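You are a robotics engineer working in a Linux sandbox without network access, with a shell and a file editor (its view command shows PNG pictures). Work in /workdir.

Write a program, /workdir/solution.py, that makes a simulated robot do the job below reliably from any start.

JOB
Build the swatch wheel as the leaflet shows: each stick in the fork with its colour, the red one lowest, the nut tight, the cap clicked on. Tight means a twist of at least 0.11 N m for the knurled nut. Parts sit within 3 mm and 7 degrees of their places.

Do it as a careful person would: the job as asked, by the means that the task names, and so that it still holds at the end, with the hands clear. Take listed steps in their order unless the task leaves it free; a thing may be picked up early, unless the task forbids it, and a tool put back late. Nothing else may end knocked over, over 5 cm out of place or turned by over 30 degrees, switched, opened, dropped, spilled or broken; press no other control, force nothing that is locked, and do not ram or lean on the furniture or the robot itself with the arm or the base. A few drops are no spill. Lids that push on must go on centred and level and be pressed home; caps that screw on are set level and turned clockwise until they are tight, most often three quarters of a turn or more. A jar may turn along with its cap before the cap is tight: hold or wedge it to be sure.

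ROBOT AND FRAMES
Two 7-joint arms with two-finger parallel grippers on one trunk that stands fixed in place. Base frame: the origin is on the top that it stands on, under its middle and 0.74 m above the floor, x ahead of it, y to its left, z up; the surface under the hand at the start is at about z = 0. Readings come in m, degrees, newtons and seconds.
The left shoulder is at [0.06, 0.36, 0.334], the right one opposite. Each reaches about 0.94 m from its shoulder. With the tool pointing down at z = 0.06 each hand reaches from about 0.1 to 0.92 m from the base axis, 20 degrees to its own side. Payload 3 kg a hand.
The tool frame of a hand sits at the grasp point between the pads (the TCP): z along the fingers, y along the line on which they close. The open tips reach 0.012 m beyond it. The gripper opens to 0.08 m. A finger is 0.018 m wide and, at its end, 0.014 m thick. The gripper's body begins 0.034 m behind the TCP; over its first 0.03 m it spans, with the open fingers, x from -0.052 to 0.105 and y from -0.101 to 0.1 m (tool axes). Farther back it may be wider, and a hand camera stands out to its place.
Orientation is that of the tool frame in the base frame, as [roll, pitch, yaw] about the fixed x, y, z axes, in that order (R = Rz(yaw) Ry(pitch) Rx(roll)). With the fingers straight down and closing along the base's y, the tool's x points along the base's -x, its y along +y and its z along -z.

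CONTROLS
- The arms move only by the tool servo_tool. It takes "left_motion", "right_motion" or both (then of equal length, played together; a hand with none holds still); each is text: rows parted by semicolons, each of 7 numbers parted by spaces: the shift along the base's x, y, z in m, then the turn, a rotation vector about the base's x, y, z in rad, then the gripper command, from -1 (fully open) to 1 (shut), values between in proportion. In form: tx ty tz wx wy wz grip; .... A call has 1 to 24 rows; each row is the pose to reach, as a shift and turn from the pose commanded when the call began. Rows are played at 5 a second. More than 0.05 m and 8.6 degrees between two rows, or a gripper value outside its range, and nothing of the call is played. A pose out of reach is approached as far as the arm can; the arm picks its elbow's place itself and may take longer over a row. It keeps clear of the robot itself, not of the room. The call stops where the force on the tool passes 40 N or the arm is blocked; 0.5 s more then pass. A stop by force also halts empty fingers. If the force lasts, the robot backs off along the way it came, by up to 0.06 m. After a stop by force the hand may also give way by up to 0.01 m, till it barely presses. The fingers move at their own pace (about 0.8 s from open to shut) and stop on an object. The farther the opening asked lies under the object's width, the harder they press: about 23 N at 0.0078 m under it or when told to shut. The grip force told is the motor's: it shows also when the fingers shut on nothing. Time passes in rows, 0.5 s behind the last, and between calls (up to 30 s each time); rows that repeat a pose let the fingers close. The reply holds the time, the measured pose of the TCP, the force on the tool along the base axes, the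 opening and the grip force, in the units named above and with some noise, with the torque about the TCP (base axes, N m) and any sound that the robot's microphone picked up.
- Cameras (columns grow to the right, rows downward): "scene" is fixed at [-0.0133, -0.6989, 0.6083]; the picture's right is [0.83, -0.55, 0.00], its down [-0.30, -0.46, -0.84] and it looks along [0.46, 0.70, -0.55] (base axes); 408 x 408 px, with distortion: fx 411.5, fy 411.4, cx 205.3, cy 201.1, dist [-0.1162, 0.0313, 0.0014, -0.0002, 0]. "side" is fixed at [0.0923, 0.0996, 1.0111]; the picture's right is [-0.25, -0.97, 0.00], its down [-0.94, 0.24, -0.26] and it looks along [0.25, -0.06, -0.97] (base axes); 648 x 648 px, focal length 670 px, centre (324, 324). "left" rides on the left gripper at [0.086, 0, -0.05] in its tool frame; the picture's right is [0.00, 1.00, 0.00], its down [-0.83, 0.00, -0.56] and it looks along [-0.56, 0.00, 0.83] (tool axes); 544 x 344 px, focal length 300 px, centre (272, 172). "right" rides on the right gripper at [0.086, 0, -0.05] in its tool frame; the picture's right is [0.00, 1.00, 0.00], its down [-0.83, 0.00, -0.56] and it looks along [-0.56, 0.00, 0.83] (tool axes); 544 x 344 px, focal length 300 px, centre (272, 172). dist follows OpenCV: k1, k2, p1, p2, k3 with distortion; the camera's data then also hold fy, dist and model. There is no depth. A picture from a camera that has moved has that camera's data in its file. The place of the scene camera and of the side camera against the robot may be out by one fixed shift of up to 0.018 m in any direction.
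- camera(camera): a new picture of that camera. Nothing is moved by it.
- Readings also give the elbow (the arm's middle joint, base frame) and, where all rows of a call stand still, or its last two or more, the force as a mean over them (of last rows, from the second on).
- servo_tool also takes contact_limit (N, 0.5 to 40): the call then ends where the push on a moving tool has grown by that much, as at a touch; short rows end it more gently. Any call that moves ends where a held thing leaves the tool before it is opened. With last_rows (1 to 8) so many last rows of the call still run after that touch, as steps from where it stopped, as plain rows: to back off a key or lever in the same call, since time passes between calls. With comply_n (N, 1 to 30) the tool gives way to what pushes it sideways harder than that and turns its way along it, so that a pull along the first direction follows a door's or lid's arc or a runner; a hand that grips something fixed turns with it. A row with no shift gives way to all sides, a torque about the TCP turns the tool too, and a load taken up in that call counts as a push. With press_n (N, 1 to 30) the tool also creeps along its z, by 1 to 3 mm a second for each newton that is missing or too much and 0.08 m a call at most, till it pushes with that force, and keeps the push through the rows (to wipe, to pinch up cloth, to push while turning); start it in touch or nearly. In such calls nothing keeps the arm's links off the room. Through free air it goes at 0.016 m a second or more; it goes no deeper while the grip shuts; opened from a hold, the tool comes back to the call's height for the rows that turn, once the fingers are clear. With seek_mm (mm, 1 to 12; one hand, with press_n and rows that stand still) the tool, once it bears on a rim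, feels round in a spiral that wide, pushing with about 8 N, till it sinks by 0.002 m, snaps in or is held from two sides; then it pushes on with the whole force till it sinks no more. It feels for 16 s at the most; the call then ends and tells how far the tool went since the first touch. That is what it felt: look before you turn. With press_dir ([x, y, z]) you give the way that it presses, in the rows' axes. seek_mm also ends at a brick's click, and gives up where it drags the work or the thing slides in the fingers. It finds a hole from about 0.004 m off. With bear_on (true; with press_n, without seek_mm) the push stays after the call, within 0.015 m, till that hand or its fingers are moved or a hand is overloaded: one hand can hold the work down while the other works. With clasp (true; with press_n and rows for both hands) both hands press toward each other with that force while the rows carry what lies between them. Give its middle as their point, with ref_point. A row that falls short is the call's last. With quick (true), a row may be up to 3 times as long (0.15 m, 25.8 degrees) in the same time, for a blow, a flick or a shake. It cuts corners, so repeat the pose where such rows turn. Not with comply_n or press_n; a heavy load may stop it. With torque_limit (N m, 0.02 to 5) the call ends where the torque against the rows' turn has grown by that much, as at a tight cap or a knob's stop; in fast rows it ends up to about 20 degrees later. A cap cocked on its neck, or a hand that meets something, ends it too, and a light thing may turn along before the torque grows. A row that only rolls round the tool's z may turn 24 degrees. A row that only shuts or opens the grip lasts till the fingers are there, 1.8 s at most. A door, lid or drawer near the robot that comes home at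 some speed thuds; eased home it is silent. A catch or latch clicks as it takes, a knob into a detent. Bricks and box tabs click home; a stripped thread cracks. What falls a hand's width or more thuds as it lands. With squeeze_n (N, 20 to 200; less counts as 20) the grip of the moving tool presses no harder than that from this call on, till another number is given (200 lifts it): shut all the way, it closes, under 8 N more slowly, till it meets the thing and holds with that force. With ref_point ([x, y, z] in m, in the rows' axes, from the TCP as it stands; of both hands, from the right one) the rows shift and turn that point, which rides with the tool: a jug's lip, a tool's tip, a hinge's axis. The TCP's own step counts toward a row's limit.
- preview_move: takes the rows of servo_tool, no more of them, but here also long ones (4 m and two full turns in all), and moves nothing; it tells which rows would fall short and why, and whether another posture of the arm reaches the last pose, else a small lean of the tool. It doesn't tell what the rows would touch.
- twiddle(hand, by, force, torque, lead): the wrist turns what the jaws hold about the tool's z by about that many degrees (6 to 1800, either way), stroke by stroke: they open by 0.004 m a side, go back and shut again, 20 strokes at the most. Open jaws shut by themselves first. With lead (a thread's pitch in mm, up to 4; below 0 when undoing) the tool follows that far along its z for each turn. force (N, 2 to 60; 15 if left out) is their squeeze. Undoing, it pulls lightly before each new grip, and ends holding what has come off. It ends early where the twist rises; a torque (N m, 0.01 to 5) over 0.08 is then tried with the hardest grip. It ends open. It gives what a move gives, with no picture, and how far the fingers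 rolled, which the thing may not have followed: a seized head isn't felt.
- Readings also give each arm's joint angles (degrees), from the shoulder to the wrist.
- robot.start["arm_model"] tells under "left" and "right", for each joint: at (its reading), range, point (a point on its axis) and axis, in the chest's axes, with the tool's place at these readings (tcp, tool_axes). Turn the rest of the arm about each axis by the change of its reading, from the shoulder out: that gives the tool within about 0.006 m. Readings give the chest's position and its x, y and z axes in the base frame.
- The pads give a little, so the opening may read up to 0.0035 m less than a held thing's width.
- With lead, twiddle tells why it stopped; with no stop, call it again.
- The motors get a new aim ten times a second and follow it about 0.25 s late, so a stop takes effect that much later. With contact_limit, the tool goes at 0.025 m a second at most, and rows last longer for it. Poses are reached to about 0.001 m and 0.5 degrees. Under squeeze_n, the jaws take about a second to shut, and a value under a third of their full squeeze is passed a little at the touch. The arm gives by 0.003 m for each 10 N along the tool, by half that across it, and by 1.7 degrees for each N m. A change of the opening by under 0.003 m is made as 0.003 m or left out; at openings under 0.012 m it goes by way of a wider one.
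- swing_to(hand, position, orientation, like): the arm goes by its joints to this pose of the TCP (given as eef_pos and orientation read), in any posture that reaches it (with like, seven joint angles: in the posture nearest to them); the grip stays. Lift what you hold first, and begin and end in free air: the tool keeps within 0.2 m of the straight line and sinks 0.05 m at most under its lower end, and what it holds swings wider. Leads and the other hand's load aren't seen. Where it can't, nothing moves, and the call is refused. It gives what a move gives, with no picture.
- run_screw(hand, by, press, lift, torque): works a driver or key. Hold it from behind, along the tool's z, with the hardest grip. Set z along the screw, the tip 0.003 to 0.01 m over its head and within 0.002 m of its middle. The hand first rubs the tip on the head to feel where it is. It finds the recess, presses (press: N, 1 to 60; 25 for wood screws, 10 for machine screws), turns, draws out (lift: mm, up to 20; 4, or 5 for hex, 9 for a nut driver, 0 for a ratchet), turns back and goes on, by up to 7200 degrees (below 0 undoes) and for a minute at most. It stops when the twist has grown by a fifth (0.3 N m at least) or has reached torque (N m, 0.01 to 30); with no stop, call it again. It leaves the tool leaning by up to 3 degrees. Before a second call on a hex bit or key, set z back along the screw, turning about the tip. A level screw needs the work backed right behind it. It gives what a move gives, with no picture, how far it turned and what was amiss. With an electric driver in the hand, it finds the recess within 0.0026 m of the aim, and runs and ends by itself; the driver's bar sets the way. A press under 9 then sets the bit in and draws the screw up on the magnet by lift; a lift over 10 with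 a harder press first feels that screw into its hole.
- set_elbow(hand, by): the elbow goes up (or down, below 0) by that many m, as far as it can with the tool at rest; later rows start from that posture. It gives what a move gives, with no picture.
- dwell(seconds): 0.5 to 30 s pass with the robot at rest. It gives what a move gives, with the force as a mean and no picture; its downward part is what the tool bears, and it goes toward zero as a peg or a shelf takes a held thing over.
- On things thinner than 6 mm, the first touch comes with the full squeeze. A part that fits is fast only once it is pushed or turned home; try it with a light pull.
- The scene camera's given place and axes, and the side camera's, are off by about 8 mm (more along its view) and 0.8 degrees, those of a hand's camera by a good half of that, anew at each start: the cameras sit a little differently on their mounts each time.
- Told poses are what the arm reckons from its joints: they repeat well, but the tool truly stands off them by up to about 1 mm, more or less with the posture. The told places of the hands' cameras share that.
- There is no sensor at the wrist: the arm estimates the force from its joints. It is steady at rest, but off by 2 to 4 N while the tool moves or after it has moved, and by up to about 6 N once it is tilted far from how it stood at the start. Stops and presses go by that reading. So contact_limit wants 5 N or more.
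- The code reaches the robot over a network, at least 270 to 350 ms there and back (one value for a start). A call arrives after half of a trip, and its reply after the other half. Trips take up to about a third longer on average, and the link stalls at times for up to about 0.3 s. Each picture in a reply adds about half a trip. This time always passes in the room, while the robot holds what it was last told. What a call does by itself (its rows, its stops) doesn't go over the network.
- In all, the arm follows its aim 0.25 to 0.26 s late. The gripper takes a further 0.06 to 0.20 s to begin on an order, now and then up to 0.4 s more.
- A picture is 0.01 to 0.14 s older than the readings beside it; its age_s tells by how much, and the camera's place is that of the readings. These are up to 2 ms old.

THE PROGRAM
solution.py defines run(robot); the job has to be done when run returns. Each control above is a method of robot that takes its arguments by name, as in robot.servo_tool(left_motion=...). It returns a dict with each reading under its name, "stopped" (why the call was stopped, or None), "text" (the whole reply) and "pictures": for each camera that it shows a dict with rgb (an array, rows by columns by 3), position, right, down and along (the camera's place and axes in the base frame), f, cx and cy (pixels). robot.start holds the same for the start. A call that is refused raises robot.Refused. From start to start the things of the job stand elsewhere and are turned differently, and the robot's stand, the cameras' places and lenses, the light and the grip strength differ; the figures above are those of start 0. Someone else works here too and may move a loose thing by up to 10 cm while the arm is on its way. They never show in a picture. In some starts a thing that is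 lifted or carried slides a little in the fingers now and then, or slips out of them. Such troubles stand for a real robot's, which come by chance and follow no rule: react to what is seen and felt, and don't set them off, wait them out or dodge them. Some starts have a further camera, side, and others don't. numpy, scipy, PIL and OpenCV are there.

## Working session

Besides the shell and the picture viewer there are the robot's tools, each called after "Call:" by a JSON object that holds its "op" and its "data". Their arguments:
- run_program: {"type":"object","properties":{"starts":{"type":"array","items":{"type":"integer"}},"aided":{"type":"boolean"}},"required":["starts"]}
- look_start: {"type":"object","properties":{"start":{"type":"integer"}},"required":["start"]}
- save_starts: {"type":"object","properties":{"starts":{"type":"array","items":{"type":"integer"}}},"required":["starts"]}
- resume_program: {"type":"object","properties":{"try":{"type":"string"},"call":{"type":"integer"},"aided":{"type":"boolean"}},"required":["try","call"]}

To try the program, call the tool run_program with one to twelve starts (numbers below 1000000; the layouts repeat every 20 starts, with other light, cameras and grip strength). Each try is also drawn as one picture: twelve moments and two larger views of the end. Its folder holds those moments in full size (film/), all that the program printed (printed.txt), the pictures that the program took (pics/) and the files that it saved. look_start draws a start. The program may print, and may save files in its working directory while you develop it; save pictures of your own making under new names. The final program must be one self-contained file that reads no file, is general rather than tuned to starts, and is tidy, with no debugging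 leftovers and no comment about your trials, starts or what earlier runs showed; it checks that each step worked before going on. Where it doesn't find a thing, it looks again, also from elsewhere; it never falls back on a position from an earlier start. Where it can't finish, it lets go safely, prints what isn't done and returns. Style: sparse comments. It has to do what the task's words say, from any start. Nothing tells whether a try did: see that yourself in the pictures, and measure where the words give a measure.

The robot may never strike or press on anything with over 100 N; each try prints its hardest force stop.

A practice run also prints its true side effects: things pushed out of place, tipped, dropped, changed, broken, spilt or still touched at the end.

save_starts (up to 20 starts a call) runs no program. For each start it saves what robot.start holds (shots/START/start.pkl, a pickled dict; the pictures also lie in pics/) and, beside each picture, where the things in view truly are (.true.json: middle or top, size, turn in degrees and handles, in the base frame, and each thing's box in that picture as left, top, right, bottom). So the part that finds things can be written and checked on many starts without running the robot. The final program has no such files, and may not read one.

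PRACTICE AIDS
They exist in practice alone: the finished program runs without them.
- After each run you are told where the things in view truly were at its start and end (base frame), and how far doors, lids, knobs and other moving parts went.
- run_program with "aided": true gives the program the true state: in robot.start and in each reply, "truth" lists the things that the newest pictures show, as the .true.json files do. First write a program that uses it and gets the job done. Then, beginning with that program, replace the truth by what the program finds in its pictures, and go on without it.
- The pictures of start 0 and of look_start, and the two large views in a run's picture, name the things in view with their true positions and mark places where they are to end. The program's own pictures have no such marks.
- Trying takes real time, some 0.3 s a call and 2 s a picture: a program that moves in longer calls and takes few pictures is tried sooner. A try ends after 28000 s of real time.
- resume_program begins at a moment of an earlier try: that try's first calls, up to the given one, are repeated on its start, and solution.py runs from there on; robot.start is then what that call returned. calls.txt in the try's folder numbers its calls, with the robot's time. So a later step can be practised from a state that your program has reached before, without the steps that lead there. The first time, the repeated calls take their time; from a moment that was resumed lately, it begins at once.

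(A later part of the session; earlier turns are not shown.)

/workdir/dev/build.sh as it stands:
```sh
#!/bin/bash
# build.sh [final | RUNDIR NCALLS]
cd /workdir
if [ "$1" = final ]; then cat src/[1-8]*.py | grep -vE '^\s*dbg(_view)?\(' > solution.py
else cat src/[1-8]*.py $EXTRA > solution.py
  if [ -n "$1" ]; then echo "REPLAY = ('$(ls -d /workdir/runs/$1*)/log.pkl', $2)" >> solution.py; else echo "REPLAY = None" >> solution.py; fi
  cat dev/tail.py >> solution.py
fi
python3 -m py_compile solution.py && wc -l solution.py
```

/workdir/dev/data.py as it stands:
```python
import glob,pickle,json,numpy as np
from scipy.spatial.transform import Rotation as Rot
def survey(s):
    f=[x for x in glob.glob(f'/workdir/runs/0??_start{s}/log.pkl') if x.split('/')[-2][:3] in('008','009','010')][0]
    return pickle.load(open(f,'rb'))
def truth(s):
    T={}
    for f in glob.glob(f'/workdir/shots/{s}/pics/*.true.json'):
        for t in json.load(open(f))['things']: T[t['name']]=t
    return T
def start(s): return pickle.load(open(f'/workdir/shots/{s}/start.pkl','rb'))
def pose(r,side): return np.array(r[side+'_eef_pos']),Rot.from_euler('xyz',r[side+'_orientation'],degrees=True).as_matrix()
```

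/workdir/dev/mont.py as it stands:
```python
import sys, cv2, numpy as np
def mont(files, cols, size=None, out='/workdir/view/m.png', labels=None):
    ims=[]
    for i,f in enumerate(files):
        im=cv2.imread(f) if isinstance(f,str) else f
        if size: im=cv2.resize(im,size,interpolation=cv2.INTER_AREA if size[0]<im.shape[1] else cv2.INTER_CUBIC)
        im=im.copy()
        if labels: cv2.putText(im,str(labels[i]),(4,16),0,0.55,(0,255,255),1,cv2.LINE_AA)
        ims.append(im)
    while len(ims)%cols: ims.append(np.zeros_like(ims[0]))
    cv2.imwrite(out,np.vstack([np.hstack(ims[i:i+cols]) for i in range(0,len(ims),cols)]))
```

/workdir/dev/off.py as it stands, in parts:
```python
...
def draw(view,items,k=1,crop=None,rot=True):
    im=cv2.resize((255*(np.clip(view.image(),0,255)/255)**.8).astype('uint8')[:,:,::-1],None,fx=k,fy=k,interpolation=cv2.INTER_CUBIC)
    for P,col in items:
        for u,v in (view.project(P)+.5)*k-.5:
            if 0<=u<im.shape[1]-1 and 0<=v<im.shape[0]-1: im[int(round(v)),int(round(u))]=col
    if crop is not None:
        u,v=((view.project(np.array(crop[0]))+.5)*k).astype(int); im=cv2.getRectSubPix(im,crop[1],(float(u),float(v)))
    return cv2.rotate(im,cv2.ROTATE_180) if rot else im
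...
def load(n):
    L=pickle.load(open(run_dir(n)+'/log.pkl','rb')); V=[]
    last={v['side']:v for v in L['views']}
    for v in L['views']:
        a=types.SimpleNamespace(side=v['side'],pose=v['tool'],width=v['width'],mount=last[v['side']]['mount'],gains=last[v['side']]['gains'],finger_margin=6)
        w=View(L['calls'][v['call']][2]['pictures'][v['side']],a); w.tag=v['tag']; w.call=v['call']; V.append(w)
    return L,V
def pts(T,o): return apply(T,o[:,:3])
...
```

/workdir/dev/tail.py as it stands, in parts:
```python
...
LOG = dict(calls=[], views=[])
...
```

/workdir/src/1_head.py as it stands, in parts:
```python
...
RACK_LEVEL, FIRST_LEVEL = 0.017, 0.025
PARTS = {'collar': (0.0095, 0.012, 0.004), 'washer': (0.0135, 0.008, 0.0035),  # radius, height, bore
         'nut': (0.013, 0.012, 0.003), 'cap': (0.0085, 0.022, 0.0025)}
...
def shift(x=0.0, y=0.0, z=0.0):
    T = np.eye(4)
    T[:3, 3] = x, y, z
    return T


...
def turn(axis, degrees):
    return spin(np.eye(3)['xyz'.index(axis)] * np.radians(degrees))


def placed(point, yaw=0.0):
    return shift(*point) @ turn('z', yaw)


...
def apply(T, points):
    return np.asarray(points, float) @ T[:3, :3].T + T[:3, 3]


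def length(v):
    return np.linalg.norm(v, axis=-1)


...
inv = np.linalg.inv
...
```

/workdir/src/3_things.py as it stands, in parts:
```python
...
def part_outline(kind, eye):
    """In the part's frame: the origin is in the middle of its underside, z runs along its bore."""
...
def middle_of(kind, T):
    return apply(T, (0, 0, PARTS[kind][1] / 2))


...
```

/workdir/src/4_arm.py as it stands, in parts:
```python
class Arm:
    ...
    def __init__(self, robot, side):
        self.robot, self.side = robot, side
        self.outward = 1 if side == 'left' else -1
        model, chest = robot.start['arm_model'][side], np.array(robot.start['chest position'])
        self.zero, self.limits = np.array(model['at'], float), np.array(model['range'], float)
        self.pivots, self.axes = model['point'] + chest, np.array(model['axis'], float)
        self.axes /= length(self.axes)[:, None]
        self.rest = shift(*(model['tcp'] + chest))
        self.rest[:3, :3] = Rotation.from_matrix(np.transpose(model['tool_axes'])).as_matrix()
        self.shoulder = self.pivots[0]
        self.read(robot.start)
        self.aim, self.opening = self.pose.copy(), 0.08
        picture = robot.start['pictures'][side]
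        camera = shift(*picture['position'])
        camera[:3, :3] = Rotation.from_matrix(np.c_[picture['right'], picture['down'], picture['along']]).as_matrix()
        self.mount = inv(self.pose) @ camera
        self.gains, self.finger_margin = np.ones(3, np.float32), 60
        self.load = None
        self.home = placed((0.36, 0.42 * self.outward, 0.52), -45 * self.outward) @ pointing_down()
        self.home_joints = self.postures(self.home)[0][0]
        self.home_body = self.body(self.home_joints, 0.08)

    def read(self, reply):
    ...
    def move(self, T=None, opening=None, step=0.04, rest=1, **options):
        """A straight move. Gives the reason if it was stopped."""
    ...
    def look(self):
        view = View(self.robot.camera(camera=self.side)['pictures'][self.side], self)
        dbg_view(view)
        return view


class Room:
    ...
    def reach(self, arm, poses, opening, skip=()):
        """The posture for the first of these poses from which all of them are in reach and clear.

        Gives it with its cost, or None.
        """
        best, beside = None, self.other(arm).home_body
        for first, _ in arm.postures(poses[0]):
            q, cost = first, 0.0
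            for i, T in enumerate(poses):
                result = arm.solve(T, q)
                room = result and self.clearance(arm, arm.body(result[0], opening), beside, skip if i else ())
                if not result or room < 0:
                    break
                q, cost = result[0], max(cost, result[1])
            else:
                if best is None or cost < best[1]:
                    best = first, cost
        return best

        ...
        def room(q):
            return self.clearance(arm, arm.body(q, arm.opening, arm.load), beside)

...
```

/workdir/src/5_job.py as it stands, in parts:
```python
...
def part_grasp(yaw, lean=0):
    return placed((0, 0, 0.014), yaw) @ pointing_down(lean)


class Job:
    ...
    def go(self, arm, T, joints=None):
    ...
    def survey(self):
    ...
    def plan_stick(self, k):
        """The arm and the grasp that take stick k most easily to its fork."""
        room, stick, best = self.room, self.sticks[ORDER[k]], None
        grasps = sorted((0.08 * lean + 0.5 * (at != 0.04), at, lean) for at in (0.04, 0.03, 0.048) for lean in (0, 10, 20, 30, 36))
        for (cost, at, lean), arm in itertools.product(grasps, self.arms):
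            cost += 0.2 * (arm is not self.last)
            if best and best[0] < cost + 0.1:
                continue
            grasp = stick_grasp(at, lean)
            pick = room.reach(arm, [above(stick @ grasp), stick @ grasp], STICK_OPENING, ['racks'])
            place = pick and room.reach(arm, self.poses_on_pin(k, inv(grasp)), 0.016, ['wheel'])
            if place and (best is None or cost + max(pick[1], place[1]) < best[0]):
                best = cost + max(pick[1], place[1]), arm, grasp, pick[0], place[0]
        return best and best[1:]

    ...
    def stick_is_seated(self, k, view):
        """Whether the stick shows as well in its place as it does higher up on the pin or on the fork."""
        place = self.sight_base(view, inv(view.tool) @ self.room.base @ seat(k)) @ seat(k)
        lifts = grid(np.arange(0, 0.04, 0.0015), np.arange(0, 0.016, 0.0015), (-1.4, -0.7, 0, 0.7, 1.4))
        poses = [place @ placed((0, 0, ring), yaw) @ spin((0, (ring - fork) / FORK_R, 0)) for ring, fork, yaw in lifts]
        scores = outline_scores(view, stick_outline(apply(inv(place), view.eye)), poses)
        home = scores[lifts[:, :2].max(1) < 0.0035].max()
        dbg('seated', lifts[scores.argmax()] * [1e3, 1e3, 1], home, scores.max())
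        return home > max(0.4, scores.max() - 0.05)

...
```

View /workdir/view/a.png

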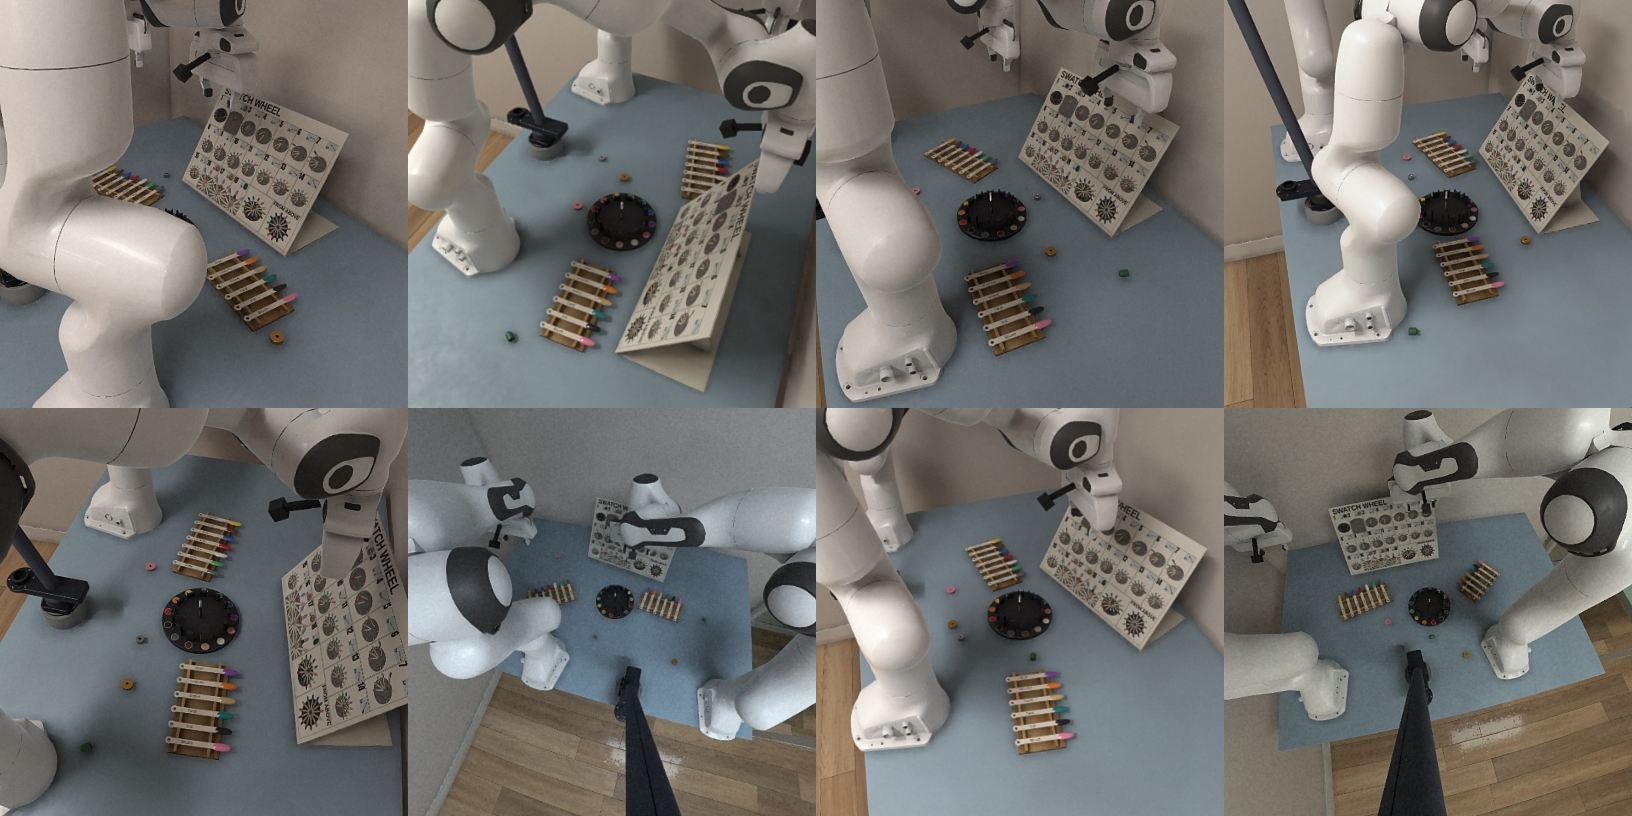

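```bash
cd /workdir; python3 - <<'E'
p='src/4_arm.py'; s=open(p).read()
s=s.replace("placed((0.36, 0.42 * self.outward, 0.52), -45 * self.outward)","placed((0.28, 0.42 * self.outward, 0.7), -45 * self.outward)")
s=s.replace("""                if best is None or cost < best[1]:
                    best = first, cost""","""                cost += 5 * max(0.0, length(poses[0][:2, 3] - arm.shoulder[:2]) - 0.55)
                if best is None or cost < best[1]:
                    best = first, cost""")
open(p,'w').write(s)
p='src/5_job.py'; s=open(p).read()
s=s.replace("lifts[:, :2].max(1) < 0.0035","lifts[:, 1] < 0.005").replace("cost += 0.2 * (arm is not self.last)","cost += 0.1 * (arm is not self.last)")
s=s.replace('''"""Whether the stick shows as well in its place as it does higher up on the pin or on the fork."""''','''"""Whether the stick lies in its fork. Its ring may still hang on the pin: the washer takes it down."""''')
open(p,'w').write(s)
E
dev/build.sh
```

```text
1292 solution.py
```

Call:
{"op": "run_program", "data": {"starts": [0]}}

```text
start 0: the program ran to its end; ended at 131 s after 80 calls; force stops 0; side effects: sw collar is still touched; picture: runs/016_start0/film.png
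truly, at the start (base frame, m): hub collar middle [0.475, 0.249, 0.006], turned -8.0 degrees; red display stick middle [0.335, 0.25, 0.018], turned 20.0 degrees; orange display stick middle [0.39, -0.196, 0.018], turned -2.0 degrees; yellow display stick middle [0.301, 0.34, 0.018], turned 20.0 degrees; green display stick middle [0.357, 0.19, 0.018], turned 20.0 degrees; teal display stick middle [0.387, -0.26, 0.018], turned -2.0 degrees; blue display stick middle [0.324, 0.28, 0.018], turned 20.0 degrees; purple display stick middle [0.392, -0.164, 0.018], turned -2.0 degrees; pink display stick middle [0.385, -0.324, 0.018], turned -2.0 degrees; white display stick middle [0.346, 0.22, 0.018], turned 20.0 degrees; beige display stick middle [0.389, -0.228, 0.018], turned -2.0 degrees; brown display stick middle [0.313, 0.31, 0.018], turned 20.0 degrees; grey display stick middle [0.368, 0.16, 0.018], turned 20.0 degrees; black display stick middle [0.386, -0.292, 0.018], turned -2.0 degrees; hub washer middle [0.139, 0.234, 0.004], turned 62.0 degrees; knurled nut middle [0.35, -0.38, 0.006], turned -147.0 degrees
truly, at the end (base frame, m): hub collar middle [0.318, 0.002, 0.085], turned 24.0 degrees; red display stick middle [0.335, 0.25, 0.018], turned 20.0 degrees; orange display stick middle [0.39, -0.196, 0.018], turned -2.0 degrees; yellow display stick middle [0.301, 0.34, 0.018], turned 20.0 degrees; green display stick middle [0.357, 0.19, 0.018], turned 20.0 degrees; teal display stick middle [0.387, -0.26, 0.018], turned -2.0 degrees; blue display stick middle [0.324, 0.28, 0.018], turned 20.0 degrees; purple display stick middle [0.392, -0.164, 0.018], turned -2.0 degrees; pink display stick middle [0.385, -0.324, 0.018], turned -2.0 degrees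; white display stick middle [0.346, 0.22, 0.018], turned 20.0 degrees; beige display stick middle [0.389, -0.228, 0.018], turned -2.0 degrees; brown display stick middle [0.313, 0.31, 0.018], turned 20.0 degrees; grey display stick middle [0.368, 0.16, 0.018], turned 20.0 degrees; black display stick middle [0.386, -0.292, 0.018], turned -2.0 degrees; hub washer middle [0.139, 0.234, 0.004], turned 62.0 degrees; knurled nut middle [0.35, -0.38, 0.006], turned -147.0 degrees
30.  , -320.68,   17.04]), 'teal': array([ 332.75, -256.2 ,   16.94]), 'blue': array([271.35, 258.84,  16.95]), 'black': array([ 331.27, -288.78,   16.99]), 'green': array([304.53, 170.53,  16.96]), 'purple': array([ 336.46, -161.18,   17.09]), 'grey': array([315.71, 139.  ,  17.03]), 'brown': array([260.73, 288.11,  16.98]), 'collar': array([473.69, 247.63,  -0.01]), 'washer': array([138.53, 233.34,  -0.03]), 'nut': array([ 351.32, -379.61,   -0.05]), 'cap': array([ 165.62, -118.78,    8.48])}
[64] PLAN collar left 340 [ 15.55   8.99   0.   144.61   0.    26.4   -4.46]
[65]   l [506.2 235.7 118.6] w 0.0799 F [-0.4  1.2 -0.4] q [ 15.    9.    0.6 144.7  -0.4  26.3  -4. ] 
[66]   l [506.2 235.5 118.8] w 0.0333 F [-0.4  1.  -0.6] q [ 15.    9.    0.5 144.7  -0.5  26.3  -4.1] 
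[67] view 18 take_part
[67] part collar [478.54 252.08   0.01] [4.85 4.45 0.02] 0.3006
[68]   l [478.2 251.8  38.8] w 0.0333 F [-0.5  0.2  0.3] q [ 14.2  19.5   0.2 148.5  -0.8  11.9  -4.8] 
[69] view 19 take_part
[69] part collar [473.17 248.95  -0.32] [-5.37 -3.13 -0.33] 0.4469
[70]   l [478.2 252.1  13.9] w 0.0333 F [0.  1.8 1.3] q [ 14.3  24.2   0.1 147.2  -1.    8.5  -4.8] 
[71]   l [478.2 252.1  13.9] w 0.0168 F [0.  1.7 1.4] q [ 14.3  24.2   0.1 147.2  -1.    8.5  -4.8] 
[72] view 20 take_part
[72] held collar [ 0.05 -2.04  0.22] [ 0.01  0.25 -0.  ] 0.1684
[73]   l [478.3 252.3 124.2] w 0.0168 F [-1.4  1.8  1.2] q [ 13.7   4.2   0.7 150.5  -0.4  25.2  -5.2] 
[74]   l [319.   -0.4 124.7] w 0.0168 F [ 0.2  1.3 -0.5] q [ 54.    5.6   0.3 148.4  -0.5  26.   54.5] 
[75]   l [319.3  -0.3 124.6] w 0.0168 F [0.8 2.7 0.1] q [ 54.    5.6   0.3 148.4  -0.6  25.9  54.9] 
[76] view 21 bring_to_pin
[76] base [319.48  -0.45  -0.16] [ 0.01 -0.01  0.01] 0.8444
[76] held collar [0.06 0.02 0.32] [-0.    0.36 -0.  ] 0.3671
[77]   l [318.7   1.7  94.1] w 0.0168 F [0.7 1.5 0.7] q [ 53.8  10.5   0.4 148.4  -0.8  21.   55. ] 
[78] view 22 bring_to_pin
[78] held collar [ 0.02 -1.29  0.08] [0.03 0.33 0.  ] 0.2159
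[78] base [319.31  -0.12  -0.31] [ 0.01 -0.    0.01] 0.8111
[79]   l [318.8   1.5  93.3] w 0.0168 F [-0.1  0.2  0.9] q [ 53.7  10.7   0.4 148.4  -0.8  20.8  55. ] 
[80]   l [318.9   1.5  93.1] w 0.0168 F [ 0.1  3.9 -1. ] q [ 53.7  10.7   0.4 148.4  -0.8  20.8  55. ] stopped in row 1 (left hand): the force on the tool changed by as much as was asked; the commanded pose now lies on the row's line, as far along as the tool got
Not finished: the collar does not go on the pin
calls 80 views 23 cpu 16
```

```bash
cd /workdir/dev; cat > t7.py <<'E'
from off import *
ims=[]
for run,ii in (('016',(18,19,20,21,22)),('014',(22,23,24,25,26))):
    L,V=load(run)
    for n,i in enumerate(ii):
        v=V[i]
        T=shift(.4742,.2487,0) if n<2 else v.tool@shift(z=.014)@turn('y',180)
        o=part_outline('collar',apply(inv(T),v.eye))
        k=6 if n==0 else 4 if n==1 else 3
        ims.append(draw(v,[(pts(T,o),(0,0,255))],k,(middle_of('collar',T),(330,400))))
mont(ims,5,None,'/workdir/view/a.png')
E
python3 t7.py
```

```text
(no output)
```

View /workdir/view/a.png

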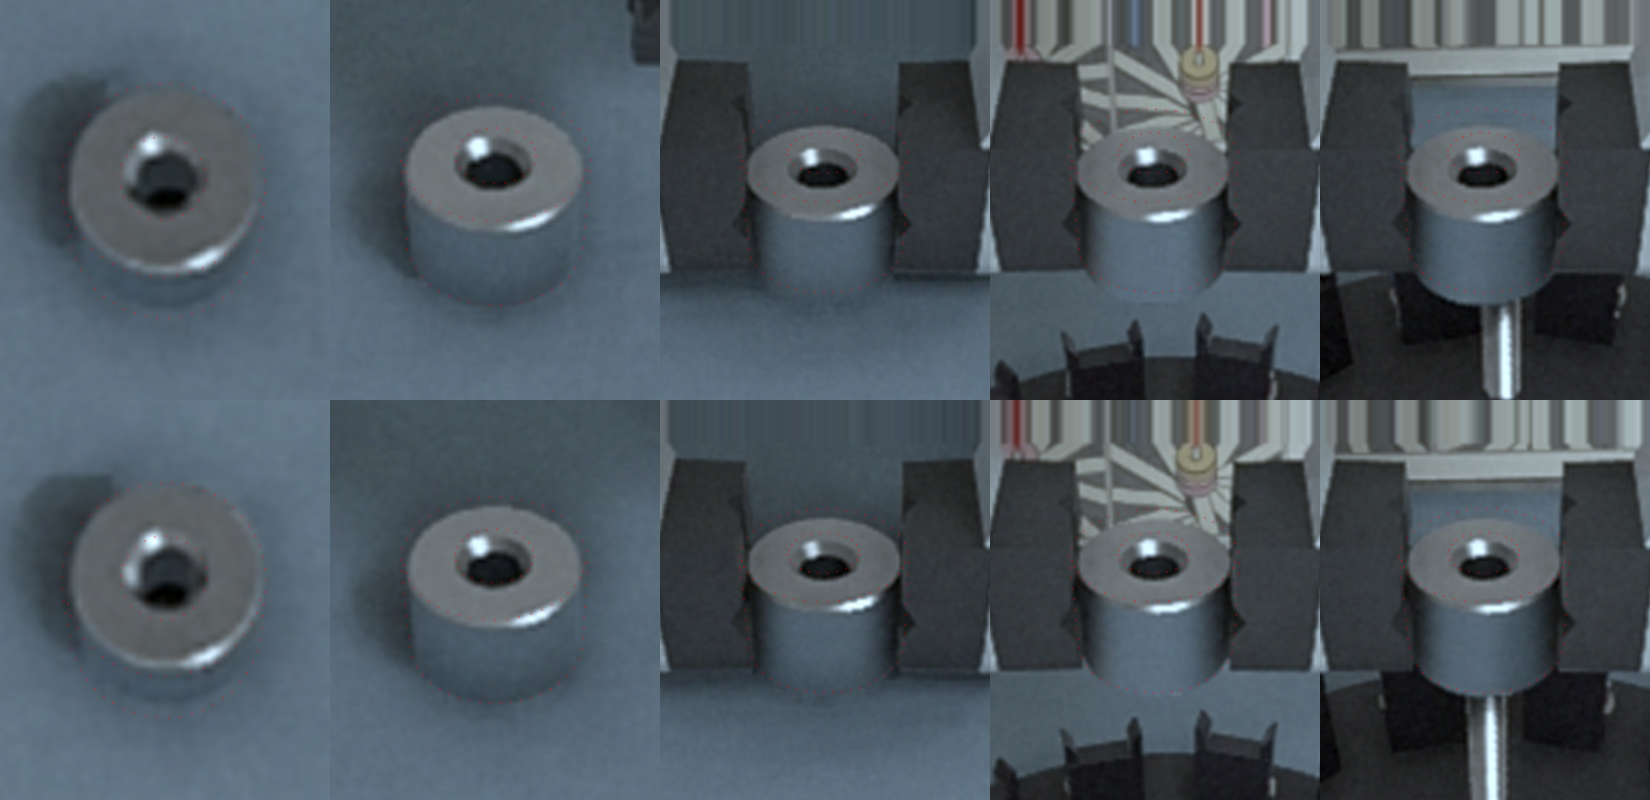

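```bash
cd /workdir; cat > dev/x1.py <<'E'


def explore(self):
    self.survey()
    LOG['parts'] = dict(self.room.parts); LOG['base'] = self.room.base; LOG['leaflet'] = self.room.leaflet; LOG['sticks'] = dict(self.sticks); LOG['marks'] = []
    for kind in list(self.room.parts):
        P = self.room.parts[kind]
        mid = middle_of(kind, P) * [1, 1, 0]
        best = None
        yaws = range(0, 360, 20) if kind != 'cap' else [np.degrees(np.arctan2(P[1, 2], P[0, 2])) + a for a in (0, 180)]
        op = 2 * PARTS[kind][0] + 0.016
        for arm, yaw in itertools.product(self.arms, yaws):
            T = shift(*mid) @ part_grasp(yaw)
            r = self.room.reach(arm, [T @ shift(-0.035, 0, -0.105), T], op, [kind])
            if r and (best is None or r[1] < best[0]):
                best = r[1], arm, T, r[0]
        if not best:
            print('no grasp', kind); continue
        _, arm, T, q = best
        def shot(tag):
            arm.look(); LOG['marks'].append((kind, tag, len(LOG['views']) - 1, T))
        self.go(arm, T @ shift(-0.035, 0, -0.105), q)
        arm.move(opening=op, rest=2); shot('far')
        arm.move(T @ shift(0, 0, -0.03)); shot('near')
        if arm.move(T, contact_limit=8):
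            print('blocked', kind); continue
        arm.move(opening=0.0); shot('grip'); print(kind, 'width', arm.width)
        arm.move(T @ shift(0, 0, -0.08)); shot('air')
        arm.move(T, contact_limit=8)
        arm.move(opening=op)
        arm.move(T @ shift(0, 0, -0.03)); shot('near2')
        arm.move(T @ shift(-0.02, 0, -0.065)); shot('mid2')
        arm.move(T @ shift(-0.035, 0, -0.105)); shot('far2')
Job.build = explore
E
sed -i "s/'collar': (0.0095, 0.012, 0.004)/'collar': (0.009, 0.012, 0.004)/" src/1_head.py
EXTRA=dev/x1.py dev/build.sh
```

```text
1326 solution.py
```

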